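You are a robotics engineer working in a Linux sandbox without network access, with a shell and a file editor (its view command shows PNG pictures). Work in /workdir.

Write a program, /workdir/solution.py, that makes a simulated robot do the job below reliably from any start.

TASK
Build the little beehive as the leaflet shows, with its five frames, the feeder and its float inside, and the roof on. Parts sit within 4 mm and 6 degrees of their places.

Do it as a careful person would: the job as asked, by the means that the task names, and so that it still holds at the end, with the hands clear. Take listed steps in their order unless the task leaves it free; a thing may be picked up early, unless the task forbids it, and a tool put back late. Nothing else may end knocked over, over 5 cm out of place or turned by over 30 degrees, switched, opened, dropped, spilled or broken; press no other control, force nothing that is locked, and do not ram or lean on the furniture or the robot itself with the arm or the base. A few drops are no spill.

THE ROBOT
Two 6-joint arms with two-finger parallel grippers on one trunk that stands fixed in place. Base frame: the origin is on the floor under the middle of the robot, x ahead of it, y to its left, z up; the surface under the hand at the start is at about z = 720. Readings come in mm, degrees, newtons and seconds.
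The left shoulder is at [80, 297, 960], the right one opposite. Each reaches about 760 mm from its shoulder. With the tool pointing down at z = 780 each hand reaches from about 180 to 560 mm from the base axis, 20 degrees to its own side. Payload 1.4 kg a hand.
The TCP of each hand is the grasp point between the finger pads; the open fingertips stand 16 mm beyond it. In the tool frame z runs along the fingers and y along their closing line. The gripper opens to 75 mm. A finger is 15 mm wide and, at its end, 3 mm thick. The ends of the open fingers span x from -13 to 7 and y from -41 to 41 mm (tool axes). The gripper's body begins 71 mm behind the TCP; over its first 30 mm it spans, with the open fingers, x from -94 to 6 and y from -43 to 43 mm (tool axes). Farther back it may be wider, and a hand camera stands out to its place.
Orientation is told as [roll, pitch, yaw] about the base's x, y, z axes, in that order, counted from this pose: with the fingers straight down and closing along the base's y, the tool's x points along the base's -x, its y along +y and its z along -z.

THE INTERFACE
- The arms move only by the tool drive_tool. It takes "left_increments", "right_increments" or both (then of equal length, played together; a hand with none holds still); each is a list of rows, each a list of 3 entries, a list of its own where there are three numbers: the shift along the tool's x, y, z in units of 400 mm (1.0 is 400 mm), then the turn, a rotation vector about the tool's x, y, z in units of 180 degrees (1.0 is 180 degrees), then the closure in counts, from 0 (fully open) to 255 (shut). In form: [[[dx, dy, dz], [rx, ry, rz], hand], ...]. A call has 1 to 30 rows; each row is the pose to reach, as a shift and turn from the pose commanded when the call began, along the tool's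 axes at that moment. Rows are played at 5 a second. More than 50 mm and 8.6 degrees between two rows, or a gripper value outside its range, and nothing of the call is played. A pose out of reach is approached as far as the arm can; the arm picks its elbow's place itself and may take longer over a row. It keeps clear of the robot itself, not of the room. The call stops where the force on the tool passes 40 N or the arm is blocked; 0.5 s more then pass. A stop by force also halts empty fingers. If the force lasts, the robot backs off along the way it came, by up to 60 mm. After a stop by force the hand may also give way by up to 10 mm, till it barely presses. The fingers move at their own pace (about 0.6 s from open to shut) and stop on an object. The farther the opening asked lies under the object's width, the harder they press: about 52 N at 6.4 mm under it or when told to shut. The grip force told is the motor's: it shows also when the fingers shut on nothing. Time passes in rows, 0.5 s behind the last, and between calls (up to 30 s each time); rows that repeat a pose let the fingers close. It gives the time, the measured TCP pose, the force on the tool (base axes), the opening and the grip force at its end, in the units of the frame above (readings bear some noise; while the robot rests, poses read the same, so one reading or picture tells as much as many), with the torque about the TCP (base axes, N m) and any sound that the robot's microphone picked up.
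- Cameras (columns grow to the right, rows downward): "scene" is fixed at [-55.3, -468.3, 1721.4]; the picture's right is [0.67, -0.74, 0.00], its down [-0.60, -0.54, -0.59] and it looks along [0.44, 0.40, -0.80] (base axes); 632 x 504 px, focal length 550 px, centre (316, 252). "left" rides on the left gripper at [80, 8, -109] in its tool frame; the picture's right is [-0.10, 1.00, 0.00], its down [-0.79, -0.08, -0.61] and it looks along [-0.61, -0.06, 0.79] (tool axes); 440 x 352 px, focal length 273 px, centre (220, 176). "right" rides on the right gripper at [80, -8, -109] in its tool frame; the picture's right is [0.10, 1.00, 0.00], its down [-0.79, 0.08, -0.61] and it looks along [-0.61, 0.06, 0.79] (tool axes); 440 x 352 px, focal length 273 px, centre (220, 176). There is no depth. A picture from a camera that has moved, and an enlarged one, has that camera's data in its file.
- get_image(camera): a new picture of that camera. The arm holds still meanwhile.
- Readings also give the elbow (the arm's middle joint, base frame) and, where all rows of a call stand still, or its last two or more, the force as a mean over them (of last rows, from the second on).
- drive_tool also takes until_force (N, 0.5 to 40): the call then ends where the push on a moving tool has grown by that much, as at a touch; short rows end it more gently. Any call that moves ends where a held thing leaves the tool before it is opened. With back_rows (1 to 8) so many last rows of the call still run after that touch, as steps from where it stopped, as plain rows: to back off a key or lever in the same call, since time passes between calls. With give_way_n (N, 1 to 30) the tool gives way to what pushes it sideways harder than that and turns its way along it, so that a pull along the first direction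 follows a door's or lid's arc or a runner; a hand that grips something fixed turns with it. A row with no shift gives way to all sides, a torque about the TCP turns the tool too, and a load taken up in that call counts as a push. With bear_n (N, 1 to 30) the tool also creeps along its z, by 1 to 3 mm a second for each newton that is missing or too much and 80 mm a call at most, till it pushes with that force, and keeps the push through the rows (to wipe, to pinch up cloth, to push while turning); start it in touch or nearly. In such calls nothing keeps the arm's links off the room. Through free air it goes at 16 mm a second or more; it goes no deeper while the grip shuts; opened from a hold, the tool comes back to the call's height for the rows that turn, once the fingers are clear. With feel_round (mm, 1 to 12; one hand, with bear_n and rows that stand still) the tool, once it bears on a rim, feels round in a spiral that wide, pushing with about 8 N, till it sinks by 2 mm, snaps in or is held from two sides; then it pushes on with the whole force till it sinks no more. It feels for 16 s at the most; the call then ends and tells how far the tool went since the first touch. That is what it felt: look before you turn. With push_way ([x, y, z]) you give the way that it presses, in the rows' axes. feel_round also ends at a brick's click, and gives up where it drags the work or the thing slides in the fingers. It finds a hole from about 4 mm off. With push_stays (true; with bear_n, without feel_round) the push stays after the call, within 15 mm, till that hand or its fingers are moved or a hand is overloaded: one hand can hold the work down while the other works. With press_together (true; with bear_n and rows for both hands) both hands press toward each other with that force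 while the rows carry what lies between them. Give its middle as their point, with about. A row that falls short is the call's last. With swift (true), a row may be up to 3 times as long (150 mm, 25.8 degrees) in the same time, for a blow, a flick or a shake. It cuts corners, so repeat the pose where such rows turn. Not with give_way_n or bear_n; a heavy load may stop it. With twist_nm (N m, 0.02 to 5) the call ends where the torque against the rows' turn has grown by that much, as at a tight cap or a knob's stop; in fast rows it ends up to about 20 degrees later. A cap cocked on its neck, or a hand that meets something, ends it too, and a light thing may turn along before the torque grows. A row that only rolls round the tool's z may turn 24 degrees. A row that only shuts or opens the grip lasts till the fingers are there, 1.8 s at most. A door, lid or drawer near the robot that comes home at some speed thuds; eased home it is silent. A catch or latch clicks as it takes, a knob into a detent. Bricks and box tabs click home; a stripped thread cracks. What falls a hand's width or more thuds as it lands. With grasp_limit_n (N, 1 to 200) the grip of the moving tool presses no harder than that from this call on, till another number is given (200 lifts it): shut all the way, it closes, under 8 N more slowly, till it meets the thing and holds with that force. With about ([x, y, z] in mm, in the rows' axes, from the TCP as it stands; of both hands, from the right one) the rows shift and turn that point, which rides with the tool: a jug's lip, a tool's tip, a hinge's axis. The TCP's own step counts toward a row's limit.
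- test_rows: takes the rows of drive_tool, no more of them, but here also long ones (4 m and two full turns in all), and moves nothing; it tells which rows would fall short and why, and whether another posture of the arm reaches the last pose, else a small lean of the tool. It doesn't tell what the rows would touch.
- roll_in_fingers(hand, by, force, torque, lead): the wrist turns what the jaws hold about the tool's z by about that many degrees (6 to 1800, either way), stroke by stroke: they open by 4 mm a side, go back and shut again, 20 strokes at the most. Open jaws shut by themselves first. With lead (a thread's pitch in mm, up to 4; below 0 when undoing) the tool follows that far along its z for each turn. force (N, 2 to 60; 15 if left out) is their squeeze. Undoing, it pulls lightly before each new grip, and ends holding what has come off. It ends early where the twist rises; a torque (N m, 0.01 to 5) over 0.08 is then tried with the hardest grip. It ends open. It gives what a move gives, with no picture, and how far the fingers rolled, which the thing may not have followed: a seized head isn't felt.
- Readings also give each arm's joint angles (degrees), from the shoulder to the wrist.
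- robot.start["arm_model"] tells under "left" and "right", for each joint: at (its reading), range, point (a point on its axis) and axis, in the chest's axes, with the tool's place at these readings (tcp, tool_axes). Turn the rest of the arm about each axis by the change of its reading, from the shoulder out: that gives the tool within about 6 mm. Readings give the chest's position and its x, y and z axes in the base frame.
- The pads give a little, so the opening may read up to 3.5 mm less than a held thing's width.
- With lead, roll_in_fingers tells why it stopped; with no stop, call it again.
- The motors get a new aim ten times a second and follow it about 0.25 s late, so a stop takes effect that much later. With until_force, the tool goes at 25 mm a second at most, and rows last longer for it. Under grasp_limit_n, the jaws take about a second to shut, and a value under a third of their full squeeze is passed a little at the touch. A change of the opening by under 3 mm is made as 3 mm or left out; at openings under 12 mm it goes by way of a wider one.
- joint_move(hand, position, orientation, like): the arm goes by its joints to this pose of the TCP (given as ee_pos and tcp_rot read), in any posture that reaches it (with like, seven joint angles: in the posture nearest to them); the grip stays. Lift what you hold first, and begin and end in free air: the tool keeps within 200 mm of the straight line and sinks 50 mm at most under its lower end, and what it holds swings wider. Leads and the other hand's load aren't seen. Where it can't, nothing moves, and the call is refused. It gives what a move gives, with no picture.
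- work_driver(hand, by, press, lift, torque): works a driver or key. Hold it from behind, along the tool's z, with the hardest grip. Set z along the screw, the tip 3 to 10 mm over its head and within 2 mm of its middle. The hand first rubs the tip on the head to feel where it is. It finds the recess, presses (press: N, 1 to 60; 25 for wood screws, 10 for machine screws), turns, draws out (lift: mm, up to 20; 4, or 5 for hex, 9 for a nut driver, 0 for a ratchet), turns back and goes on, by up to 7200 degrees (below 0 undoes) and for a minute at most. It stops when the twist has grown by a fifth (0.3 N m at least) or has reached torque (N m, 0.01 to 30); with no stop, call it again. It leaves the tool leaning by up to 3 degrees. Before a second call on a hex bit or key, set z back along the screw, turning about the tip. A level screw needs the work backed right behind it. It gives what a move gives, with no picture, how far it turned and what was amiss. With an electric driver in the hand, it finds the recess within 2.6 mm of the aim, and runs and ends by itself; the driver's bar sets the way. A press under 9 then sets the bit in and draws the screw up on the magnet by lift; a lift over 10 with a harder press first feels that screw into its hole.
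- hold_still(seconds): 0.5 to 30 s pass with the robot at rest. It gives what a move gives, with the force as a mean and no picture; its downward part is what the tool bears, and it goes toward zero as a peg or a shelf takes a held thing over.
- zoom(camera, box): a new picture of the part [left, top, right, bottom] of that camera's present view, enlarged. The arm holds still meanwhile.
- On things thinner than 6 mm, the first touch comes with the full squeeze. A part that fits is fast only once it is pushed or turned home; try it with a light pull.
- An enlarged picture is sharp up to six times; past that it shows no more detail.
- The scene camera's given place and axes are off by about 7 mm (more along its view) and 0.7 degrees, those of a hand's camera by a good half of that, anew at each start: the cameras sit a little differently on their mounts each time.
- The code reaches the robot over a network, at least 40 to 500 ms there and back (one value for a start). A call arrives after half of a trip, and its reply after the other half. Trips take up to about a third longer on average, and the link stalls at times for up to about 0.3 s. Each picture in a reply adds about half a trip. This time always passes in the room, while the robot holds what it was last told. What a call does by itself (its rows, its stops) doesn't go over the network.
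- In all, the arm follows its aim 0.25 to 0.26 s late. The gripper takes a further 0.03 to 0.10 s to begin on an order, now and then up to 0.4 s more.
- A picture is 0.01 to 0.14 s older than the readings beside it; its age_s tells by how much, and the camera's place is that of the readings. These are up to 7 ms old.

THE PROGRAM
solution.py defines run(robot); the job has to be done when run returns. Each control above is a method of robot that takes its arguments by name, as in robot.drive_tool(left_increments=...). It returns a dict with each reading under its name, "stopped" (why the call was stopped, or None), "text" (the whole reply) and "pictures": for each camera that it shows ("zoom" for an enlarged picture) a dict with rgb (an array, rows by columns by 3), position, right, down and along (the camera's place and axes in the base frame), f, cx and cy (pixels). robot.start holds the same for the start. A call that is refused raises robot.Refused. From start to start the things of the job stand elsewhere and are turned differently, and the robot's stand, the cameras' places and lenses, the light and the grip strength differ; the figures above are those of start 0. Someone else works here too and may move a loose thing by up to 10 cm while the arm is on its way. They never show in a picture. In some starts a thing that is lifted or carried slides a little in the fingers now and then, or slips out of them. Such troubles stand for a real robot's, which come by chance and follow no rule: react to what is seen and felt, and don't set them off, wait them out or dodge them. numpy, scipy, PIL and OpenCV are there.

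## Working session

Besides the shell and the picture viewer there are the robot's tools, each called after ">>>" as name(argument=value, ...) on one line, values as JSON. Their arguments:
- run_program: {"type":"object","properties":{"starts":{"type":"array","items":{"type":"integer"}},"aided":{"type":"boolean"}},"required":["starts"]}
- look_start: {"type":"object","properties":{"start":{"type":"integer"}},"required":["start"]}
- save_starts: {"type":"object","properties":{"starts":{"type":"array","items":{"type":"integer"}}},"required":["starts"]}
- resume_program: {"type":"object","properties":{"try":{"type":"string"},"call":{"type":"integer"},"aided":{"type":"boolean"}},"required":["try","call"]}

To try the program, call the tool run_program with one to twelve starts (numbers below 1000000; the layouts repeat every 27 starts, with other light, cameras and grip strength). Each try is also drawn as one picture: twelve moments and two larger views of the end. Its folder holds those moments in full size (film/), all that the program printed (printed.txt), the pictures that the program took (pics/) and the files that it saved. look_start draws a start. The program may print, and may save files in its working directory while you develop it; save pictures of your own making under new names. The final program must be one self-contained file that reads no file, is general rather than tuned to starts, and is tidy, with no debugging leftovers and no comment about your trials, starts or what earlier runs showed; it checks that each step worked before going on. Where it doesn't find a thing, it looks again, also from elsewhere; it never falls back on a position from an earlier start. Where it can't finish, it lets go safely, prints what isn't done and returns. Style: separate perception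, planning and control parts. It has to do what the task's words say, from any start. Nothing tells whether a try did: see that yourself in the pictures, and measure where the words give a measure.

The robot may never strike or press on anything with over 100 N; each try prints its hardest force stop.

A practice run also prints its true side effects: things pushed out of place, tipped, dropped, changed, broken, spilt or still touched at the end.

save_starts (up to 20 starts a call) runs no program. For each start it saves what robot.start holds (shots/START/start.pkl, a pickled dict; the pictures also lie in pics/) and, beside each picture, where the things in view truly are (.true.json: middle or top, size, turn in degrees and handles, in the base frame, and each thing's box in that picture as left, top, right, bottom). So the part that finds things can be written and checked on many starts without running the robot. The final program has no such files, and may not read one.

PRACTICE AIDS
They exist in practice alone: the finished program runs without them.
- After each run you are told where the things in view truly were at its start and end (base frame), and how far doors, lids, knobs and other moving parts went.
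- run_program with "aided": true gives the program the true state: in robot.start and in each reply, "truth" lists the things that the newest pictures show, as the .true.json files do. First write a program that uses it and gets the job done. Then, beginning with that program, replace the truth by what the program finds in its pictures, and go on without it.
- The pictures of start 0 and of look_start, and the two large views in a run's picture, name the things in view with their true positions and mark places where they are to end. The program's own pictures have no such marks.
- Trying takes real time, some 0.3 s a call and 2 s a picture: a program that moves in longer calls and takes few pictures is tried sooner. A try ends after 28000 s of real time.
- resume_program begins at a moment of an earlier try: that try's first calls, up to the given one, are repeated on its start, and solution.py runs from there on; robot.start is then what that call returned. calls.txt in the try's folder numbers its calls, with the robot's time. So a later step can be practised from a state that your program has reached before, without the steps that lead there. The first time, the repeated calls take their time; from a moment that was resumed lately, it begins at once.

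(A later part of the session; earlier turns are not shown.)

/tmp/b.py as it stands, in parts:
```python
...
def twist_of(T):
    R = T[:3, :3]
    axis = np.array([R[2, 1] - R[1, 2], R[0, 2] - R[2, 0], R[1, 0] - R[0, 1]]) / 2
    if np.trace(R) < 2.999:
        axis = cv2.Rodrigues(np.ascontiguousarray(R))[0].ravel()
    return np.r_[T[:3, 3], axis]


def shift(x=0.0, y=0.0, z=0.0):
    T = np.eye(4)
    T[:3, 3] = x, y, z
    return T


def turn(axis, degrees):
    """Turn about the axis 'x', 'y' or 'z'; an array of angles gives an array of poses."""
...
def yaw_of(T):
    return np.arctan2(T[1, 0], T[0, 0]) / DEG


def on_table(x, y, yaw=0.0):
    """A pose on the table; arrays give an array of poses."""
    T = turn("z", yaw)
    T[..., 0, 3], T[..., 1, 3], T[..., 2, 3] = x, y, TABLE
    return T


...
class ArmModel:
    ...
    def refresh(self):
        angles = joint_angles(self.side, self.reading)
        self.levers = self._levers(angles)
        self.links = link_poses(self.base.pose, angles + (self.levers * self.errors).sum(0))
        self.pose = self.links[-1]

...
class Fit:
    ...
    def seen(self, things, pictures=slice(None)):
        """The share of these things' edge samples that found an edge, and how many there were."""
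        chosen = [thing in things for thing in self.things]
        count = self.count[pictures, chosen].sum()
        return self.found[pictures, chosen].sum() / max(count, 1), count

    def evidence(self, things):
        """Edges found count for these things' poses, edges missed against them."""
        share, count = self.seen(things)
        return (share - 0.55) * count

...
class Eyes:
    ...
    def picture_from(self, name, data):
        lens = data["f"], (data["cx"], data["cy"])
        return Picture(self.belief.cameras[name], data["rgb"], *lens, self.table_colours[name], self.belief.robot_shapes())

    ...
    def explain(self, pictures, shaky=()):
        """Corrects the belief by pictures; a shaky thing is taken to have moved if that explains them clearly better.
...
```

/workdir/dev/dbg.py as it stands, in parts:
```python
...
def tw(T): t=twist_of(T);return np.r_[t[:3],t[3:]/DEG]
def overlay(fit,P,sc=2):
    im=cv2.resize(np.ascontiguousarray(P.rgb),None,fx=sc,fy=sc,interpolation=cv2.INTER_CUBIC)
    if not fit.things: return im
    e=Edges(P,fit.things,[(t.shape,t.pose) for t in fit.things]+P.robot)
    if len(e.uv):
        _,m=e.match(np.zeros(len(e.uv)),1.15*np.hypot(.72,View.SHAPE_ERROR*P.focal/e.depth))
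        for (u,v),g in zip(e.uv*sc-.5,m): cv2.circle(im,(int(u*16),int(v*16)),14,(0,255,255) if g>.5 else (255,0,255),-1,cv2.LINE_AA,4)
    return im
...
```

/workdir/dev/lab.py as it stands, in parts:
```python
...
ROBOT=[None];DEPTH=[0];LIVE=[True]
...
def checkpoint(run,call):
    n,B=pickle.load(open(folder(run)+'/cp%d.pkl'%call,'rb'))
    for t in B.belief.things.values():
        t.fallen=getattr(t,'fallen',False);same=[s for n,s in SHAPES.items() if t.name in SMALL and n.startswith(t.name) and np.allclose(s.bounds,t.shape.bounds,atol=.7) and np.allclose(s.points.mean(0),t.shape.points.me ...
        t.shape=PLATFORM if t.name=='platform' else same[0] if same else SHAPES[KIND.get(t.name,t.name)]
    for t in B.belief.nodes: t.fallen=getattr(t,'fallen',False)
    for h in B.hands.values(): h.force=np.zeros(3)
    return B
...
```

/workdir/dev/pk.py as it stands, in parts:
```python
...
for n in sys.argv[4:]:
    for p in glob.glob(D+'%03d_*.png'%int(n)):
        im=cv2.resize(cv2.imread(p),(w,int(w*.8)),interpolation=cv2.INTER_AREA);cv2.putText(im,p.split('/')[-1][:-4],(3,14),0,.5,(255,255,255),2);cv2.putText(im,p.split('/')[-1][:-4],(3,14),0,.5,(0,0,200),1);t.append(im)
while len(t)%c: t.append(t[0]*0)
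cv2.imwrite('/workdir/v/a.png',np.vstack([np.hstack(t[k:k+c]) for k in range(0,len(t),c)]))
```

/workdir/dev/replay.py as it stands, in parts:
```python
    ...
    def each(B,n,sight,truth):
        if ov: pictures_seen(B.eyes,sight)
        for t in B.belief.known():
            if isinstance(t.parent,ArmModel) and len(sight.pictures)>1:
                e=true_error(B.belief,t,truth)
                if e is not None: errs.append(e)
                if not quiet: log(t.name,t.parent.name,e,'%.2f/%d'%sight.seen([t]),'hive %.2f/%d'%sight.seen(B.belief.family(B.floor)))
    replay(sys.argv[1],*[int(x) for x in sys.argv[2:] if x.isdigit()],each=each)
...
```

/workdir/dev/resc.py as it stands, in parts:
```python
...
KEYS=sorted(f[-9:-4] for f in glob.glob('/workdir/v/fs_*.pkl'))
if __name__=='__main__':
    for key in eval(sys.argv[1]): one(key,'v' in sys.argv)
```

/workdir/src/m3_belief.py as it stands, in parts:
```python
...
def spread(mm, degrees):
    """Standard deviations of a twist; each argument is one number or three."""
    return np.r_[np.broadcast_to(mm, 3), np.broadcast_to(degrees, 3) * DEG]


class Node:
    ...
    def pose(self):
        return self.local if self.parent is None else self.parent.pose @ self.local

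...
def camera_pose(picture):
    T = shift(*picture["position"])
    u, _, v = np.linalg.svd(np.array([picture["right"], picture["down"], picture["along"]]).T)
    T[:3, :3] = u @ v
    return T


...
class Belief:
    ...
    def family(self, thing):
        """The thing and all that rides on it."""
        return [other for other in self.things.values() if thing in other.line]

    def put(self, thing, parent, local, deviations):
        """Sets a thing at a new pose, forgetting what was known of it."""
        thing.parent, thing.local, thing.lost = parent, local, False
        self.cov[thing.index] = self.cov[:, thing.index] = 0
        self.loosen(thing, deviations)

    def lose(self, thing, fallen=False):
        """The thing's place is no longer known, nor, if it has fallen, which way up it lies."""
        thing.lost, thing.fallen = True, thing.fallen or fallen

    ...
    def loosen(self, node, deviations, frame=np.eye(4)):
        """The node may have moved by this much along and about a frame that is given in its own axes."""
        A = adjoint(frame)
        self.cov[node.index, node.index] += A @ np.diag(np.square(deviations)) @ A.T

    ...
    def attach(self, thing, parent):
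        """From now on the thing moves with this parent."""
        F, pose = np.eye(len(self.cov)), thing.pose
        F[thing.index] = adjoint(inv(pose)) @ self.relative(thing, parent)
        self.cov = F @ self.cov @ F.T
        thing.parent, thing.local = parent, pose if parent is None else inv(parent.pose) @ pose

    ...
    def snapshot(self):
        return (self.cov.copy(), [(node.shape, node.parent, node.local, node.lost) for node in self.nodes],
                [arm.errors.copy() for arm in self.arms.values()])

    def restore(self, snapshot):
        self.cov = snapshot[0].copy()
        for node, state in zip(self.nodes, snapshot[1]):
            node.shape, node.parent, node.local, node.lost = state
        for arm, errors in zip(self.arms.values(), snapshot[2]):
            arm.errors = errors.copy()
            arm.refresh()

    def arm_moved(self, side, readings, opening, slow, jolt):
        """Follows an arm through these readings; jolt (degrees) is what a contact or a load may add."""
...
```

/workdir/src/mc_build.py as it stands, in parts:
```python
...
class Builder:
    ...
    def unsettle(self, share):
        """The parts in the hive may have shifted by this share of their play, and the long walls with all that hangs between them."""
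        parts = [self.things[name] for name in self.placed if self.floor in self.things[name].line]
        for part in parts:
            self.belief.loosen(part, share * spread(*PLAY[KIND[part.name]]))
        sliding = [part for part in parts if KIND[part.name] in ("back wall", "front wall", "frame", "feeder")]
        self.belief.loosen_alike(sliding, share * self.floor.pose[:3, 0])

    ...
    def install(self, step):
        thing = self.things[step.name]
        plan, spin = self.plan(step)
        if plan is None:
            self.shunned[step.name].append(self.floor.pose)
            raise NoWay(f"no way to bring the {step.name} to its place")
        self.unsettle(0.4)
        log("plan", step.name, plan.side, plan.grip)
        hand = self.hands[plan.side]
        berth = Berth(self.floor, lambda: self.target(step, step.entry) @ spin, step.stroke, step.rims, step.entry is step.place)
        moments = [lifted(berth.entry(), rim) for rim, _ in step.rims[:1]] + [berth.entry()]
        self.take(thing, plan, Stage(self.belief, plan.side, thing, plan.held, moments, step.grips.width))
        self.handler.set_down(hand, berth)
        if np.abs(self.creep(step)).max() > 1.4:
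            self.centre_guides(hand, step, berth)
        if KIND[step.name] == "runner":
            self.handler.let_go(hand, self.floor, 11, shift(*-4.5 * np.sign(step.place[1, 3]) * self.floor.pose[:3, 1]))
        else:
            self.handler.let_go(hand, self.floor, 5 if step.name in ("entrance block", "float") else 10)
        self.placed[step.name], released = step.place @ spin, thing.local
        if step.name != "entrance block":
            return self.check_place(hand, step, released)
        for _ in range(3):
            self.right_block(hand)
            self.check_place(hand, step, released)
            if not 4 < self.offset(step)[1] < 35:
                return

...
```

```bash
cd /workdir/dev; sed -n '/    def arm_moved/,/^    def [a-z_]*(self.*/p' ../src/m3_belief.py | head -40; cat > t50.py <<'EOF'
"replays the block step of 066.1042 from its pictures, with the calibration of 067"
from lab import *
import json
LIVE[0]=False;ROBOT[0]=type('R',(),{'n':0})
B=checkpoint('67.1042',250);b=B.belief;eyes=B.eyes;D='/workdir/runs/066_start1042/pics/'
opening={'left':11.,'right':75.}
def data(n):
    p=glob.glob(D+'%03d_*.png'%n)[0];j=json.load(open(p[:-3]+'json'));j['rgb']=cv2.imread(p)[...,::-1].copy()
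    if 'position' not in j or np.linalg.norm(np.array(j['position'])-b.cameras['scene'].pose[:3,3])<60: return 'scene',j
    return ('left' if p.endswith('left.png') else 'right'),j
def load(ns,slow=True):
    d=[data(n) for n in ns]
    for c,j in d:
        if c!='scene':
            r=camera_pose(j)@inv(b.arms[c].mount)
            if gap(r,b.arms[c].reading)[0]>.4: b.arm_moved(c,[r],opening[c],slow and gap(r,b.arms[c].reading)[0]<40,0.05)
    return [eyes.picture_from(c,j) for c,j in d]
fl,bl=B.floor,B.things['entrance block']
if __name__=='__main__':
    for n in ('float','cork'): b.lose(B.things[n])
    b.put(fl,None,on_table(411,41,-179)@shift(0,19.1,0),spread((25,25,0),(0,0,6))+eyes.LEVEL)
    B.unsettle(1.);b.lose(bl)
    opening['left']=20;P=load([325,326,327]);ims=[]
    best=None;s0=b.snapshot()
    for dx in range(-60,61,20):
        for dy in range(-40,41,20):
            b.restore(s0);fl.local=shift(dx,dy)@fl.local;f=Fit(b,P);e=f.evidence(b.family(fl))
            if best is None or e>best[0]: best=e,b.snapshot(),f
    b.restore(best[1]);f=eyes.explain(P);print('floor',fl.pose[:2,3],yaw_of(fl.pose),f.seen(b.family(fl)))
    b.put(bl,None,on_table(250,226,-117),eyes.NUDGE+eyes.LEVEL)
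    opening['left']=32
    for n in (330,333,335): f=eyes.explain(load([n]));print(n,f.seen([bl]),bl.pose[:3,3],yaw_of(bl.pose))
    b.attach(bl,b.arms['left']);held=inv(bl.local);print('held',tw(held) if 0 else held.round(2));pads=held@shift(0,0,10)
    b.loosen(bl,spread(np.array([.7,1.5,.7]),np.array([1,.7,1])),pads);opening['left']=11
    f=eyes.explain(load([338]),[bl]);L0=bl.local
    st=STEP['entrance block']
    lefts=sorted(int(os.path.basename(p)[:3]) for p in glob.glob(D+'*_left.png'));zooms=sorted(int(os.path.basename(p)[:3]) for p in glob.glob(D+'*_zoom.png'))
    for n in [n for n in lefts if 342<=n<=552]:
        P=load([n]+[z for z in zooms if z>n][:2])
        if n==342: eyes.loosen(bl,.25);eyes.loosen(fl,.25)
        f=eyes.explain(P,[bl,fl])
        E=fl.pose@st.entry;E=E if gap(E,bl.pose)[1]<90 else E@turn('z',180)
        t=twist_of(inv(E)@bl.pose);u=twist_of(inv(L0)@bl.local)
        print(n,'vs entry',t[:3].round(1),(t[3:]/DEG).round(1),'in hand',u[:3].round(1),(u[3:]/DEG).round(1),'block',' '.join('%.2f/%d'%f.seen([bl],k) for k in range(3)),'hive %.2f'%f.seen(b.family(fl))[0],fl.pose[:2,3].round(1),round(yaw_of(fl.pose),1))
        if n in (342,354,358,362): ims+=[cv2.resize(overlay(f,p,2),(640,512)) for p in (P[0],P[2])]
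    cv2.imwrite('/workdir/v/a.png',np.vstack([np.hstack(ims[k:k+4]) for k in (0,4)])[...,::-1])
EOF
OMP_NUM_THREADS=1 python3 t50.py
```

```text
    def arm_moved(self, side, readings, opening, slow, jolt):
        """Follows an arm through these readings; jolt (degrees) is what a contact or a load may add."""
        arm = self.arms[side]
        travel = np.diff(joint_angles(side, np.array([arm.reading, *readings])), axis=0)
        keep = np.exp(-np.abs(travel).sum(0) / 15 - 0.03 * (0.5 + np.abs(travel).sum()))
        play = arm.errors[3, 0]
        for pan in travel[:, 0]:
            play = np.clip(play - pan, -arm.PAN_PLAY, arm.PAN_PLAY)
        keep[0] = 0.8 * np.exp(-np.abs(travel[:, 0]).sum() / 0.4)
        arm.errors[3] *= keep
        arm.errors[3, 0] = 0.8 * play if slow else 0.0
        rest = slice(arm.index.stop - 6, arm.index.stop)
        self.cov[rest] *= keep[:, None]
        self.cov[:, rest] *= keep
        self.cov[rest, rest] += np.diag(arm.SPREAD[3] ** 2 * (1 - keep ** 2) + jolt ** 2)
        arm.reading, arm.opening = readings[-1], opening
        arm.refresh()

    def relative(self, thing, other):
floor [410.64  42.12] -178.0407033661142 (np.float64(0.8493960655474418), np.float64(1943.0))
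330 (np.float64(0.8629918904224844), np.float64(59.0)) [255.83 223.26 719.99] -117.62211105121318
333 (np.float64(0.7735450453310789), np.float64(73.0)) [255.96 223.24 719.97] -117.69056428352515
335 (np.float64(0.8359432177643081), np.float64(71.0)) [255.98 223.3  719.95] -117.71239445584122
held [[ 1.   -0.01  0.    0.6 ]
 [-0.01 -1.   -0.    0.29]
 [ 0.    0.   -1.   34.27]
 [ 0.    0.    0.    1.  ]]
342 vs entry [13.9 -4.2 22.1] [-0.6 -0.2 -1.3] in hand [0.2 0.2 0.3] [-0.  -0.  -0.2] block 0.82/44 0.00/0 0.94/1 hive 0.85 [412.9  42.3] -177.8
346 vs entry [14.7  3.3  7. ] [-0.4 -1.  -1.3] in hand [0.1 0.2 0.1] [-0.1 -0.  -0.3] block 0.82/43 0.00/0 0.00/0 hive 0.82 [412.8  42.3] -177.8
350 vs entry [14.7  4.1  7.6] [-0.3 -0.3 -1.1] in hand [0.1 0.1 0.1] [-0.2 -0.  -0.3] block 0.82/42 0.00/0 0.00/0 hive 0.83 [412.8  42.3] -177.8
354 vs entry [14.8  4.4  8. ] [-0.3 -0.3 -1.1] in hand [0.1 0.1 0.1] [-0.2 -0.1 -0.3] block 0.79/43 0.00/0 0.00/0 hive 0.83 [412.8  42.3] -177.8
358 vs entry [14.6  4.   7.3] [-0.3 -0.4 -0.8] in hand [0.1 0.2 0.1] [-0.2 -0.1 -0.3] block 0.83/42 0.00/0 0.00/0 hive 0.83 [412.8  42.3] -177.8
362 vs entry [15.2  3.4  8.7] [-0.1 -0.5 -0.6] in hand [0.1 0.2 0. ] [-0.1 -0.1 -0.3] block 0.81/42 0.00/0 0.00/0 hive 0.83 [412.8  42.3] -177.8
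366 vs entry [14.4  1.8  4.9] [ 0.8 -0.4  0.2] in hand [0.1 0.2 0.1] [-0.1 -0.2 -0.3] block 0.76/44 0.00/0 0.92/1 hive 0.80 [412.8  42.3] -177.8
370 vs entry [15.6  5.   8.2] [ 0.5  0.4 -0.5] in hand [0.2 0.2 0.1] [-0.1 -0.3 -0.3] block 0.81/43 0.00/0 0.81/2 hive 0.83 [412.7  42.3] -177.8
374 vs entry [14.6  4.6  8. ] [ 0.2  0.4 -0.5] in hand [0.2 0.2 0.1] [-0.1 -0.4 -0.3] block 0.80/41 0.00/0 0.95/1 hive 0.83 [412.7  42.3] -177.9
378 vs entry [14.   5.1  8.5] [ 0.2  0.5 -0.5] in hand [0.2 0.2 0.1] [-0.1 -0.5 -0.3] block 0.81/41 0.00/0 0.94/1 hive 0.84 [412.7  42.3] -177.9
382 vs entry [15.9  4.3  8.1] [ 0.2  0.2 -0.5] in hand [0.3 0.2 0.1] [-0.1 -0.6 -0.3] block 0.82/42 0.00/0 0.93/1 hive 0.82 [412.7  42.3] -177.9
386 vs entry [13.8  3.5  8.8] [-0.3  0.2 -0.4] in hand [0.3 0.2 0.1] [-0.  -0.6 -0.3] block 0.79/42 0.00/0 0.94/1 hive 0.84 [412.7  42.3] -177.9
391 vs entry [14.6  1.6  5.3] [0.3 0.1 0. ] in hand [0.3 0.3 0.2] [ 0.  -0.7 -0.3] block 0.78/44 0.00/0 0.94/1 hive 0.82 [412.7  42.3] -177.9
395 vs entry [17.6  1.   2.5] [ 3.6 -6.2  3.3] in hand [4.6 0.3 2.4] [  0.1 -10.9  -0.3] block 0.81/43 0.00/0 0.00/0 hive 0.81 [412.7  42.3] -177.9
399 vs entry [23.2 -4.6  9.1] [0.2 1.3 2.6] in hand [4.8 0.3 2.7] [  0.1 -11.   -0.3] block 0.83/45 0.00/0 0.78/18 hive 0.74 [412.7  42.3] -177.8
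403 vs entry [17.1 -0.5  9.1] [0.1 0.7 0.9] in hand [4.7 0.3 2.7] [  0.1 -10.9  -0.3] block 0.78/46 0.00/0 0.79/19 hive 0.79 [412.7  42.3] -177.8
407 vs entry [15.8  1.4  7.7] [0.2 0.5 0.2] in hand [4.7 0.3 2.6] [  0.1 -11.   -0.3] block 0.83/44 0.00/0 0.80/16 hive 0.81 [412.7  42.3] -177.8
412 vs entry [15.2  3.9  8. ] [ 0.1 -0.1 -0.1] in hand [4.7 0.3 2.5] [  0.1 -11.   -0.3] block 0.83/44 0.00/0 0.93/13 hive 0.82 [412.7  42.3] -177.8
416 vs entry [14.5  2.7  3.7] [ 1.   0.  -0.1] in hand [4.7 0.3 2.5] [  0.1 -11.   -0.3] block 0.67/45 0.00/0 0.83/13 hive 0.80 [412.7  42.3] -177.8
420 vs entry [15.5  3.1  3.7] [ 2.5 -2.2  0.7] in hand [6.2 0.2 3.4] [ -0.  -14.9  -0.2] block 0.86/43 0.00/0 0.00/0 hive 0.75 [412.7  42.3] -177.9
426 vs entry [15.8 -3.4 22. ] [0.2 0.3 0.1] in hand [6.1 0.2 3.4] [ -0.2 -14.9  -0.3] block 0.81/45 0.00/0 0.79/15 hive 0.75 [412.7  42.3] -177.8
430 vs entry [14.5  2.9  7.9] [-0.3 -0.  -0.6] in hand [6.1 0.2 3.4] [ -0.2 -14.8  -0.3] block 0.82/44 0.00/0 0.82/15 hive 0.77 [412.7  42.3] -177.9
434 vs entry [14.5  3.4  7.9] [-0.2 -0.  -0.4] in hand [6.2 0.2 3.5] [ -0.2 -14.9  -0.3] block 0.83/44 0.00/0 0.82/15 hive 0.77 [412.7  42.3] -177.9
439 vs entry [14.1  4.2  8.9] [-0.1  0.3 -0.4] in hand [6.2 0.2 3.5] [ -0.2 -14.8  -0.3] block 0.83/44 0.00/0 0.76/16 hive 0.75 [412.7  42.3] -177.9
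443 vs entry [12.5  2.5  3.1] [0.5 0.4 0.2] in hand [6.1 0.2 3.5] [ -0.2 -14.8  -0.3] block 0.65/44 0.00/0 0.85/12 hive 0.73 [412.7  42.3] -177.9
447 vs entry [13.6  4.2  6.4] [-0.1  2.3 -0.2] in hand [6.1 0.2 3.4] [ -0.3 -14.8  -0.3] block 0.62/45 0.00/0 0.83/16 hive 0.76 [412.7  42.3] -177.9
451 vs entry [14.1  2.8  3. ] [ 0.6 -2.8  0.6] in hand [7.9 0.3 4.5] [ -0.2 -20.5  -0.3] block 0.84/43 0.00/0 0.83/14 hive 0.72 [412.7  42.3] -177.9
455 vs entry [13.9  2.6  4.1] [ 0.8 -1.9  0. ] in hand [8.5 0.3 5.2] [ -0.1 -21.4  -0.5] block 0.80/45 0.00/0 0.64/2 hive 0.86 [411.   41.2] -178.0
459 vs entry [23.9  2.3  7.4] [-0.3 -0.  -0.1] in hand [8.7 0.3 5.3] [  0.  -21.7  -0.6] block 0.81/49 0.00/0 0.83/14 hive 0.85 [411.   41.2] -178.0
464 vs entry [18.   4.4  7.4] [-0.3 -0.3 -0.2] in hand [8.9 0.3 5.6] [  0.1 -22.   -0.6] block 0.80/46 0.00/0 0.89/14 hive 0.86 [411.   41.2] -178.0
468 vs entry [16.7  4.3  7.9] [-0.2 -0.  -0.4] in hand [9.  0.3 5.7] [  0.2 -22.   -0.6] block 0.83/50 0.00/0 0.84/13 hive 0.87 [411.   41.3] -178.0
472 vs entry [15.5  2.3  8.2] [-0.2 -0.6 -0.3] in hand [9.  0.3 5.8] [  0.2 -22.1  -0.7] block 0.80/48 0.00/0 0.91/14 hive 0.87 [411.   41.3] -178.0
476 vs entry [14.3  3.1  9. ] [-0.1 -0.5 -0.4] in hand [9.1 0.3 5.9] [  0.2 -22.1  -0.7] block 0.76/46 0.00/0 0.90/15 hive 0.88 [411.   41.3] -178.0
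480 vs entry [14.5  2.   4.9] [ 0.3 -4.2 -0.8] in hand [10.4  0.2  7.6] [  0.2 -26.7  -0.9] block 0.79/42 0.00/0 0.88/14 hive 0.88 [411.   41.3] -178.0
484 vs entry [13.2  0.8  0.8] [ 2.7 -9.4  2.1] in hand [12.8 -0.  10.5] [ -0.4 -38.2  -0.2] block 0.79/43 0.00/0 0.00/0 hive 0.83 [411.   41.3] -178.0
490 vs entry [23.9 -4.6 15.8] [ 0.1 -1.3  2.3] in hand [12.6 -0.  10.2] [ -0.5 -38.3  -0.1] block 0.75/42 0.00/0 0.00/0 hive 0.82 [411.   41.3] -178.0
495 vs entry [18.3  0.6  6. ] [-0.6  0.1  1.3] in hand [12.6 -0.1 10.2] [ -0.6 -38.3  -0.1] block 0.79/39 0.00/0 0.00/0 hive 0.85 [411.1  41.3] -178.0
499 vs entry [14.9  2.3  6.7] [-0.6  0.3  0.8] in hand [12.7 -0.1 10.2] [ -0.6 -38.3  -0.1] block 0.76/41 0.00/0 0.00/0 hive 0.85 [411.1  41.3] -178.0
503 vs entry [13.4  3.3  7.3] [-0.6  0.6  0.5] in hand [12.6 -0.1 10.2] [ -0.6 -38.3  -0.1] block 0.75/41 0.00/0 0.00/0 hive 0.86 [411.1  41.3] -178.0
507 vs entry [13.1  3.5  7.7] [-0.7  0.6  0.6] in hand [12.6 -0.1 10.1] [ -0.5 -38.3  -0. ] block 0.76/41 0.00/0 0.00/0 hive 0.86 [411.1  41.3] -178.0
511 vs entry [12.9  4.1  6.6] [-0.5  0.4  0.3] in hand [12.6 -0.1 10.1] [ -0.6 -38.3  -0. ] block 0.78/41 0.00/0 0.00/0 hive 0.86 [411.1  41.3] -178.0
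515 vs entry [11.3  3.   3.5] [0.7 1.8 0.5] in hand [12.7 -0.1 10.2] [ -0.6 -38.3  -0. ] block 0.56/41 0.00/0 0.00/0 hive 0.85 [412.4  39.3] -178.5
519 vs entry [12.1  4.3  7. ] [-0.4 -0.2  0.5] in hand [12.9 -0.1 10.9] [ -0.8 -40.8   0.2] block 0.74/39 0.00/0 0.00/0 hive 0.86 [412.4  39.3] -178.5
523 vs entry [11.9  2.8  6. ] [0.6 1.7 0.8] in hand [12.  -0.2 13.2] [ -0.6 -40.2   0.2] block 0.82/33 0.00/0 0.00/0 hive 0.85 [414.2  37.2] -179.3
528 vs entry [ 29.5 -14.1   2.6] [ 1.8 13.8 -4.5] in hand [11.  -0.2 13.9] [ -0.7 -38.8   0. ] block 0.42/29 0.00/0 0.00/0 hive 0.85 [417.9  32.8] 178.8
532 vs entry [19.4 -0.4  6.6] [-1.2  2.3  0.9] in hand [11.3 -0.2 14. ] [ -0.7 -39.1   0. ] block 0.30/35 0.00/0 0.00/0 hive 0.84 [420.1  31.4] 178.1
536 vs entry [15.3 -0.3  6.5] [-1.4  2.2  0.8] in hand [11.3 -0.2 14. ] [ -0.7 -39.1   0. ] block 0.19/37 0.00/0 0.00/0 hive 0.84 [420.2  31.4] 178.1
540 vs entry [13.9 -0.5  8. ] [-1.4  2.5  0.5] in hand [11.3 -0.2 14. ] [ -0.7 -39.1   0. ] block 0.17/35 0.00/0 0.00/0 hive 0.85 [420.2  31.4] 178.1
544 vs entry [14.2 -0.3  7. ] [-1.7  2.5  0.5] in hand [11.3 -0.2 14. ] [ -0.7 -39.1   0. ] block 0.22/37 0.00/0 0.00/0 hive 0.84 [420.2  31.3] 178.0
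548 vs entry [13.   0.3  7.6] [-1.1  2.1  0.3] in hand [11.3 -0.2 14. ] [ -0.7 -39.1   0. ] block 0.20/33 0.00/0 0.00/0 hive 0.76 [420.2  31.2] 178.0
552 vs entry [12.5 -0.9  0.9] [-0.8  2.9  0.4] in hand [11.3 -0.2 14. ] [ -0.7 -39.1   0. ] block 0.23/40 0.00/0 0.00/0 hive 0.83 [420.3  28.9] 177.6
```

```bash
cd /workdir/dev; cat > t51.py <<'EOF'
from t50 import *
ims=[cv2.imread(p) for p in sorted(glob.glob('/workdir/runs/066_start1042/film/*.png'))]
for p,im in zip(sorted(glob.glob('/workdir/runs/066_start1042/film/*.png')),ims[:8]):
    h=cv2.cvtColor(im,cv2.COLOR_BGR2HSV).astype(int);m=((h[...,0]<5)|(h[...,0]>174))&(h[...,1]>150)&(h[...,2]>110)
    n,l,s,c=cv2.connectedComponentsWithStats(m.astype(np.uint8));k=1+s[1:,4].argmax() if n>1 else 0;print(p[-12:],c[k].round(1),s[k])
for n in ('float','cork'): b.lose(B.things[n])
b.put(fl,None,on_table(410.6,42.1,-178),eyes.NUDGE+eyes.LEVEL);B.unsettle(1.);b.lose(bl)
opening['left']=20;eyes.explain(load([325,326,327]));s0=b.snapshot();r0={s:(a.reading,a.opening) for s,a in b.arms.items()};ims=[]
T=on_table(256,223.3,-117.7)
for dx in (-20,-14.5,-10,-6,0,6,10,14.5,20):
    b.restore(s0)
    for s,a in b.arms.items(): a.reading,a.opening=r0[s];a.refresh()
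    b.put(bl,None,T@shift(dx),spread((1,1,0),(0,0,1))+eyes.LEVEL);opening['left']=32;out=[]
    eyes.loosen(bl,.25)
    for n in (330,333,335):
        P=load([n]);f=eyes.explain(P,[bl] if n==330 else []);out+=['%.2f/%d %.1f'%(*f.seen([bl]),(inv(T)@bl.pose)[0,3])]
        if abs(dx)==14.5 and n!=333: ims.append(overlay(f,P[0],2)[:500,200:680])
    b.attach(bl,b.arms['left']);pads=inv(bl.local)@shift(0,0,10);b.loosen(bl,spread(np.array([.7,1.5,.7]),np.array([1,.7,1])),pads);opening['left']=11
    f=eyes.explain(load([338]),[bl]);out+=['held %.2f/%d %.1f'%(*f.seen([bl]),inv(bl.local)[0,3])]
    eyes.loosen(bl,.25);f=eyes.explain(load([342,343,344]),[bl,fl]);out+=['%.2f/%d %.1f'%(*f.seen([bl]),inv(bl.local)[0,3])]
    print(dx,' | '.join(out))
cv2.imwrite('/workdir/v/a.png',np.hstack(ims)[...,::-1])
EOF
OMP_NUM_THREADS=1 python3 t51.py; sed -n '/^class Edges/,/^class Fit/p' ../src/m4_track.py
```

```text
lm/00_0s.png [330.8 243. ] [319 235  25  17 178]
m/01_36s.png [332.3 242.3] [320 235  24  15 141]
m/02_78s.png [332.5 242.3] [320 235  24  15 143]
/03_112s.png [332.4 242.2] [320 235  24  15 144]
/04_173s.png [330.5 242.9] [319 235  25  17 165]
/05_252s.png [332.4 242.3] [320 235  24  15 144]
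/06_316s.png [332.3 242.3] [320 235  24  15 144]
/07_436s.png [332.5 242.3] [320 235  24  15 143]
-20 0.86/59 0.1 | 0.78/72 0.1 | 0.84/72 0.0 | held 0.88/44 0.8 | 0.83/43 0.5
-14.5 0.87/59 0.2 | 0.77/72 0.1 | 0.84/71 0.1 | held 0.88/44 0.8 | 0.83/44 0.5
-10 0.86/59 0.1 | 0.78/72 0.1 | 0.84/71 0.0 | held 0.88/44 0.8 | 0.83/44 0.5
-6 0.87/59 -0.0 | 0.78/72 -0.0 | 0.84/71 -0.1 | held 0.88/44 0.8 | 0.83/44 0.5
0 0.86/59 0.2 | 0.77/73 0.1 | 0.84/71 0.1 | held 0.88/45 0.8 | 0.83/44 0.5
6 0.87/59 0.3 | 0.78/72 0.3 | 0.84/71 0.2 | held 0.88/45 0.8 | 0.83/44 0.5
10 0.74/63 4.9 | 0.62/70 4.9 | 0.65/72 5.1 | held 0.83/47 0.3 | 0.82/44 0.4
14.5 0.86/60 0.2 | 0.77/72 0.1 | 0.84/71 0.1 | held 0.87/44 0.8 | 0.83/44 0.5
20 0.87/59 0.2 | 0.78/72 0.2 | 0.84/71 0.1 | held 0.88/45 0.8 | 0.83/44 0.5
class Edges:
    """The edge samples that should show in a picture, and the edges found across each of them."""

    SPACING, ASIDE, REACH = 5.0, 1.8, 13

    def __init__(self, picture, things, shapes):
        self.picture = picture
        columns = [self._samples(k, thing) for k, thing in enumerate(things)]
        self.thing, self.edge, self.points, self.uv, self.depth, self.normal = (np.concatenate(c) for c in zip(*columns))
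        self.keep(picture.cast(shapes, self.uv)[0] > self.depth - 1.2)
        sides = [picture.cast(shapes, self.uv + sign * self.ASIDE * self.normal) for sign in (-1, 1)]
        owner, self.material, self.side = (np.stack([s[k] for s in sides], 1) for k in (1, 2, 3))
        contrast = np.diff(COLOUR[self.material, self.side], axis=1)[:, 0]
        self.keep((owner == self.thing[:, None]).any(1) & (self.material != MATERIAL["robot"]).all(1)
                  & ((np.abs(contrast).max(1) > 0.12) | (owner < 0).any(1)))
        if len(self.uv):
            self._find_candidates()

    def keep(self, mask):
        for name, value in vars(self).items():
            if isinstance(value, np.ndarray):
                setattr(self, name, value[mask])

    def _samples(self, k, thing):
        shape, T = thing.shape, thing.pose
        points = moved(T, shape.points)
        uv, depth = self.picture.project(points)
        along = self.picture.project(points + SAMPLE_STEP * shape.along @ T[:3, :3].T)[0] - uv
        length = np.linalg.norm(along, axis=1) + 1e-9
        shown = (depth > 30) & self.picture.inside(uv, 5) & (points[:, 2] > TABLE + 2)
        chosen = shown & (np.diff(np.cumsum(np.minimum(length, self.SPACING) * shown) // self.SPACING, prepend=0) > 0)
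        normal = (along / length[:, None])[:, ::-1] * [1, -1]
        return np.full(chosen.sum(), k), (shape.edge + 1000 * k)[chosen], points[chosen], uv[chosen], depth[chosen], normal[chosen]

    def _find_candidates(self):
        """Across each sample: where the picture has edges, and how well the colours on both sides fit."""
        across = np.arange(-self.REACH - 2, self.REACH + 2.1, 0.5)
        along = self.normal[:, ::-1] * [-1, 1]
        uv = self.uv[:, None] + across[:, None] * self.normal[:, None]
        profile = sum(sample(self.picture.smooth, uv + d * along[:, None]) for d in (-1.5, 0, 1.5)) / 3
        slope = np.linalg.norm(profile[:, 2:] - profile[:, :-2], axis=2)
        before, middle, after = slope[:, 2:-4], slope[:, 3:-3], slope[:, 4:-2]
        strength = middle / (profile[:, 4:-4].mean(2) + 25)
        peak = (middle > before) & (middle >= after) & (strength > 0.025)
        self.offsets = across[4:-4] + 0.25 * (before - after) / np.minimum(before - 2 * middle + after, -1e-6) * peak
        colours = colour_features(profile) - self.picture.table_colour
        both = colours[:, :-8], colours[:, 8:]
        fit = peak * np.minimum(strength / 0.07, 1)
        for k, colour in enumerate(both):
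            material, side = self.material[:, k, None], self.side[:, k, None]
            fit = fit * np.maximum(np.exp(-colour_misfit(colour, material, side) / 5), np.where(material == 0, 0.3, 0.01))
        expected = np.diff(COLOUR[self.material, self.side][..., 2], axis=1)
        self.fit = fit * np.maximum(np.exp(-((both[1] - both[0])[..., 2] - expected) ** 2 / 0.5), 0.15)

    def gradient(self):
        """How each sample moves across its edge (pixels) with a twist of its thing in the base frame."""
        C, picture = self.picture.camera.pose, self.picture
        local = np.c_[self.normal * picture.focal, -((self.uv - picture.centre) * self.normal).sum(1)]
        way = local / self.depth[:, None] @ C[:3, :3].T
        return np.c_[way, np.cross(self.points, way)]

    def match(self, expected, window):
        """The likeliest offset of each sample's edge near the expected one, and the trust in it."""
        weights = self.fit * np.exp(-0.5 * ((self.offsets - expected[:, None]) / window[:, None]) ** 2)
        total = weights.sum(1)
        return (weights * self.offsets).sum(1) / (total + 1e-9), total / (total + 0.06)


class View:
    """One picture's part in a round of fitting: its edge samples as linear functions of the belief."""

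    SHAPE_ERROR = 0.2

    def __init__(self, belief, picture, things, widest):
        self.edges = edges = Edges(picture, things, [(thing.shape, thing.pose) for thing in things] + picture.robot)
        shown, column = np.unique(edges.thing, return_inverse=True)
        self.D = np.concatenate([belief.relative(things[k], picture.camera) for k in shown] + [np.zeros((0, len(belief.cov)))])
        self.A = np.zeros((len(edges.uv), len(self.D)))
        np.put_along_axis(self.A, 6 * column[:, None] + np.arange(6), edges.gradient(), 1)
        vague = np.sqrt(np.maximum(((self.A @ (self.D @ belief.cov @ self.D.T)) * self.A).sum(1), 0))
        blur = self.SHAPE_ERROR * picture.focal / edges.depth
        self.least = np.hypot(0.72, blur)
        self.window = np.maximum(np.clip(1.5 * vague + 1, 1, min(widest, 7)), self.least)
        self.shared = (0.25 ** 2 + blur ** 2) / 2

    def pull(self, twists, trust):
        """The information and the pull of the edges that match once the things have moved by these twists."""
        offsets, matched = self.edges.match(self.A @ twists, self.window)
        variance = self.window ** 2 / 2 + np.bincount(self.edges.edge, matched)[self.edges.edge] * self.shared
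        weighted = self.A.T * (trust[self.edges.thing] * matched / variance)
        self.window = np.maximum(self.window * 0.76, self.least)
        return weighted @ self.A, weighted @ offsets

    def tally(self, twists, count):
        """For each thing: how many samples found their edge, and how many there are."""
        matched = self.edges.match(self.A @ twists, np.maximum(self.window, 1.15 * self.least))[1]
        return np.bincount(self.edges.thing, matched, count), np.bincount(self.edges.thing, minlength=count)


class Fit:
```

View /workdir/v/a.png

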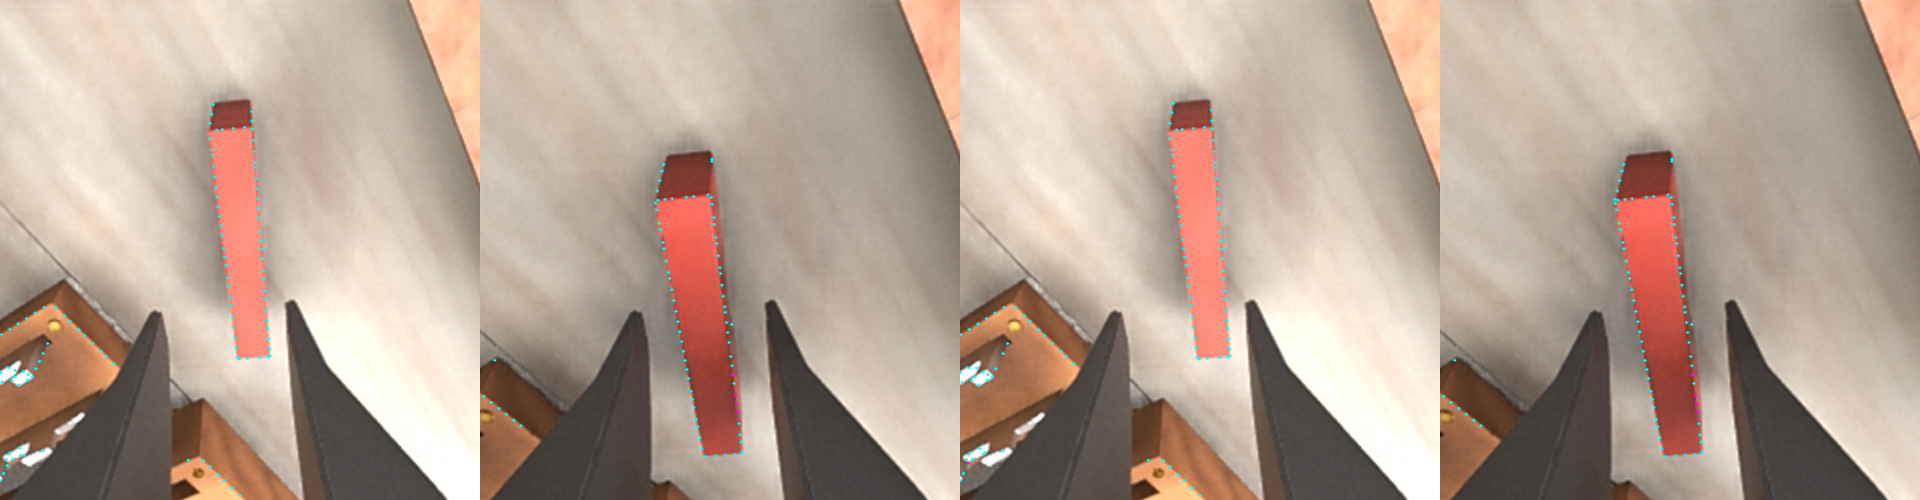

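```bash
cd /workdir; awk '$1<296' runs/066_start1042/calls.txt | awk '{printf "%s:%s%s ", $1,int($2),substr($4,1,1)}' | fold -w 230; echo; ls runs/066_start1042/pics/*.png | sed 's/.*\///; s/.png//' | sort -n | awk -F_ '$1<296 {printf "%s%s ", $1+0, substr($2,1,1)}' | fold -w 230; echo; cat runs/067_start1042/log.txt | cut -c1-200
```

```text
1:2d 2:7d 3:7g 4:15d 5:15g 6:21d 7:21g 8:28d 9:28g 10:31d 11:31g 12:35d 13:35g 14:40d 15:40g 16:45d 17:45g 18:49d 19:49g 20:56d 21:58d 22:62d 23:62g 24:67d 25:67g 26:72d 27:72g 28:74d 29:74g 30:77d 31:77g 32:82d 33:85d 34:85g 35:9
2d 36:92g 37:98d 38:98g 39:101d 40:101g 41:104d 42:104g 43:108d 44:108g 45:112d 46:112g 47:117d 48:117g 49:122d 50:122g 51:126d 52:130d 53:130g 54:133d 55:134g 56:136d 57:136g 58:142d 59:149d 60:149g 61:160d 62:163d 63:163g 64:165
d 65:166g 66:172d 67:172g 68:188d 69:193d 70:193g 71:194d 72:196d 73:196g 74:197d 75:197g 76:199d 77:200d 78:201d 79:202d 80:203d 81:204d 82:206d 83:206g 84:210d 85:212d 86:214d 87:214g 88:215d 89:217d 90:217g 91:218d 92:221d 93:2
21g 94:225d 95:226d 96:227g 97:227z 98:227z 99:230d 100:230g 101:230z 102:238d 103:238g 104:238z 105:240d 106:240g 107:241z 108:242d 109:242g 110:243z 111:244d 112:244g 113:245z 114:246d 115:246g 116:246z 117:252d 118:252g 119:252
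z 120:260d 121:260g 122:260z 123:267d 124:267g 125:267z 126:271d 127:271g 128:271z 129:271z 130:279d 131:282d 132:284d 133:288d 134:288g 135:289d 136:291d 137:291g 138:293d 139:295d 140:295g 141:298d 142:299d 143:299g 144:299z 145
:299z 146:302d 147:302g 148:302z 149:304d 150:305g 151:305z 152:310d 153:311g 154:311z 155:313d 156:313g 157:313z 158:316d 159:316g 160:316z 161:318d 162:318g 163:318z 164:322d 165:322g 166:322z 167:322z 168:331d 169:332d 170:333d
 171:334d 172:335g 173:336d 174:337d 175:337g 176:339d 177:341d 178:341g 179:347d 180:348d 181:348g 182:348z 183:348z 184:349d 185:351d 186:351g 187:351z 188:351z 189:353d 190:353g 191:353z 192:355d 193:355g 194:355z 195:356d 196:
356g 197:357z 198:358d 199:358g 200:358z 201:364d 202:364g 203:364z 204:366d 205:366g 206:367z 207:368d 208:368g 209:368z 210:372d 211:372g 212:372z 213:372z 214:391d 215:392d 216:396d 217:396g 218:398d 219:399d 220:399g 221:401d 
222:401g 223:402d 224:403d 225:404d 226:405d 227:406d 228:407d 229:408d 230:410d 231:411d 232:412d 233:413d 234:415d 235:416d 236:417d 237:418d 238:419d 239:421d 240:422d 241:423d 242:425d 243:426d 244:427d 245:428d 246:430d 247:4
30g 248:435d 249:437d 250:440d 251:440g 252:441d 253:442d 254:443g 255:444d 256:446d 257:446g 258:449d 259:450d 260:450g 261:450z 262:450z 263:452d 264:452g 265:452z 266:454d 267:454g 268:454z 269:456d 270:456g 271:456z 272:458d 2
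73:458g 274:458z 275:463d 276:463g 277:463z 278:465d 279:465g 280:465z 281:467d 282:467g 283:467z 284:469d 285:469g 286:469z 287:472d 288:472g 289:472z 290:472z 291:475d 292:478d 293:478g 294:480d 295:481d 
0l 0r 0s 4s 7r 10l 13l 15r 18l 20r 23l 25l 31s 33r 36l 38l 41l 45s 48l 51r 53r 56l 58r 61l 63l 66r 70l 72l 74l 78r 82r 84r 87s 91l 94l 96l 105l 110l 113l 116l 120l 121z 122z 124l 125z 128l 129z 131l 132z 134l 135z 137l 138z 140l 1
41z 144l 145z 147l 148z 151l 152z 154l 155z 156z 162l 165l 168l 172l 173z 174z 176l 177z 179l 180z 182l 183z 185l 186z 189l 190z 192l 193z 195l 196z 197z 203l 206l 209l 212l 213z 214z 218l 219z 220z 222l 223z 225l 226z 228l 229z 2
31l 232z 234l 235z 237l 238z 240l 241z 244l 245z 246z 251l 254l 256l 282l 287l 290l 293l 
0 == start t=0
19 front 61.3 28.0
54 front 74.3 36.2
58 front 76.0 30.4
61 front 73.9 54.9
66 front 62.7 33.3
68 survey floor 10/-0; wall rack 10/0; runner rack 10/0; frame rack 5/-0; crown board 10/0; entrance block 11/-0; float 6/-1;
68 == end wall 1 t=172
68 site 4 372.0 56.0 -105.2 ['cork']
68 aside cork right 192 323.4 -225.0
75 reach cork -1.3 0.8 -0.5 0.1 -0.0 -0.2
78 in hand 31.9 -1.7 0.3 -0.3 -0.0 0.4 -0.0
91 reach floor -0.0 0.5 -0.5 -0.0 0.1 -0.2
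105 slid floor -2.1 -0.1 0.0 -0.0 -0.0 0.5
105 plan end wall 1 left 7
107 watch right 0.69 best 0.68 scene 0.80
113 reach end wall 1 -1.2 -0.8 -1.2 0.1 -0.4 0.2
115 reach end wall 1 -0.1 -0.7 0.6 0.1 -0.2 0.3
118 in hand 9.3 0.3 -0.1 0.8 0.0 -0.6 0.1
126 align -2.0 -0.6 -1.1 0.2 0.4 0.1 0.20
129 align -0.0 -2.2 -0.3 -0.0 -0.2 0.0 0.20
132 align -0.4 1.1 -1.6 0.2 -0.1 0.1 0.20
135 align 0.5 0.4 1.0 0.1 -0.3 0.0 0.19
138 pushed 0.1 0.1 109.5 0.1 -0.5 -0.5
141 align 1.8 -0.5 -0.3 -0.0 -0.2 -0.3 0.21
144 align 0.8 0.1 -0.4 -0.0 0.0 -0.4 0.19
147 down 1.5 0.1 0.5 -0.1 -0.3 -0.4
151 choose end wall 1 0.79/323 0.81/328
151 placed 1.4 -0.1 0.0 -0.0 -0.1 -0.0
151 TRUE end wall 1 -0.2 2.1 -0.2 0.0 0.0
151 == end wall 2 t=347
151 plan end wall 2 left 6
152 watch right 0.53 best 0.53 scene 1.75
158 reach end wall 2 -0.9 0.4 -0.5 -0.2 -0.0 -0.3
161 in hand 9.3 -1.1 0.1 0.4 -0.1 0.6 -0.0
169 moved floor 1 0.71/208 -> 0.87/206
169 align -1.4 -0.9 1.1 -0.0 -0.1 -0.0 0.26
172 align -0.3 -1.0 0.4 0.0 0.0 -0.0 0.22
175 pushed 0.5 -0.0 108.0 0.2 -0.2 0.0
178 align 0.7 0.1 -1.0 0.1 0.4 0.3 0.18
181 down 1.8 -0.2 0.3 0.0 -0.1 0.1
185 choose end wall 2 0.82/325 0.83/324
185 placed 1.6 0.1 0.1 0.1 -0.2 0.2
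185 TRUE end wall 2 0.4 1.2 -0.2 1.0 0.0
185 == back wall t=408
185 plan back wall left 71
186 watch right 0.48 best 0.48 scene 1.92
192 reach back wall 0.1 0.4 -0.5 -0.1 0.1 -0.1
195 in hand 9.6 0.5 -0.2 -0.3 -0.1 -0.4 0.0
203 align -0.5 -0.5 0.8 -0.0 0.1 -0.3 0.24
206 pushed 0.2 0.7 106.5 0.2 -0.1 -0.3
209 align 0.1 0.2 2.4 0.1 -0.1 -0.0 0.20
212 align 0.3 0.4 -0.1 0.1 -0.1 -0.1 0.18
215 down 0.3 0.2 0.2 0.1 -0.0 -0.1
219 choose back wall 0.86/837 0.86/841
219 placed 0.1 -0.0 0.1 0.1 0.0 0.1
219 TRUE back wall 0.2 -0.8 -0.2 0.0 0.0
219 == front wall t=472
219 plan front wall left 2
220 watch right 0.81 best 0.80 scene 2.33
226 reach front wall -0.3 -1.3 1.0 0.1 0.2 -0.1
229 in hand 9.6 -0.5 0.4 1.4 0.4 0.3 -0.0
237 align 0.3 -0.7 0.4 -0.4 -0.1 -0.1 0.17
240 pushed 0.1 0.3 107.5 -0.0 -0.1 0.1
243 align -0.6 -0.2 0.8 -0.2 0.0 0.0 0.25
246 down -0.3 -0.2 0.0 -0.1 -0.0 -0.0
250 choose front wall 0.79/699 0.79/696
250 placed -0.5 -0.5 -0.1 0.0 -0.1 -0.0
250 TRUE front wall 1.1 0.3 -0.2 0.0 0.0
250 == entrance block t=538
250 plan entrance block left 39
251 watch right 0.92 best 0.90 scene 5.00
257 reach entrance block 0.2 -2.1 -1.7 0.2 0.1 0.4
259 reach entrance block -0.1 -1.4 0.6 0.1 0.1 0.3
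262 in hand 11.2 -0.1 0.3 1.4 -0.1 -0.3 0.1
271 align 0.9 0.5 -1.3 0.0 -0.3 0.1 0.22
275 align 1.1 -0.3 -0.7 -0.0 -0.3 0.1 0.19
279 align 1.0 1.1 -0.8 -0.1 -0.2 -0.1 0.18
283 align -0.2 0.2 -0.6 0.1 0.2 0.0 0.16
287 pushed -0.3 -0.4 0.4 0.1 0.2 -0.0
294 choose entrance block 0.81/149 0.38/193
294 placed -0.3 -1.9 0.1 -0.5 0.1 -0.1
294 TRUE entrance block 0.4 2.1 0.3 0.0 0.0
294 == runner 1 t=601
```

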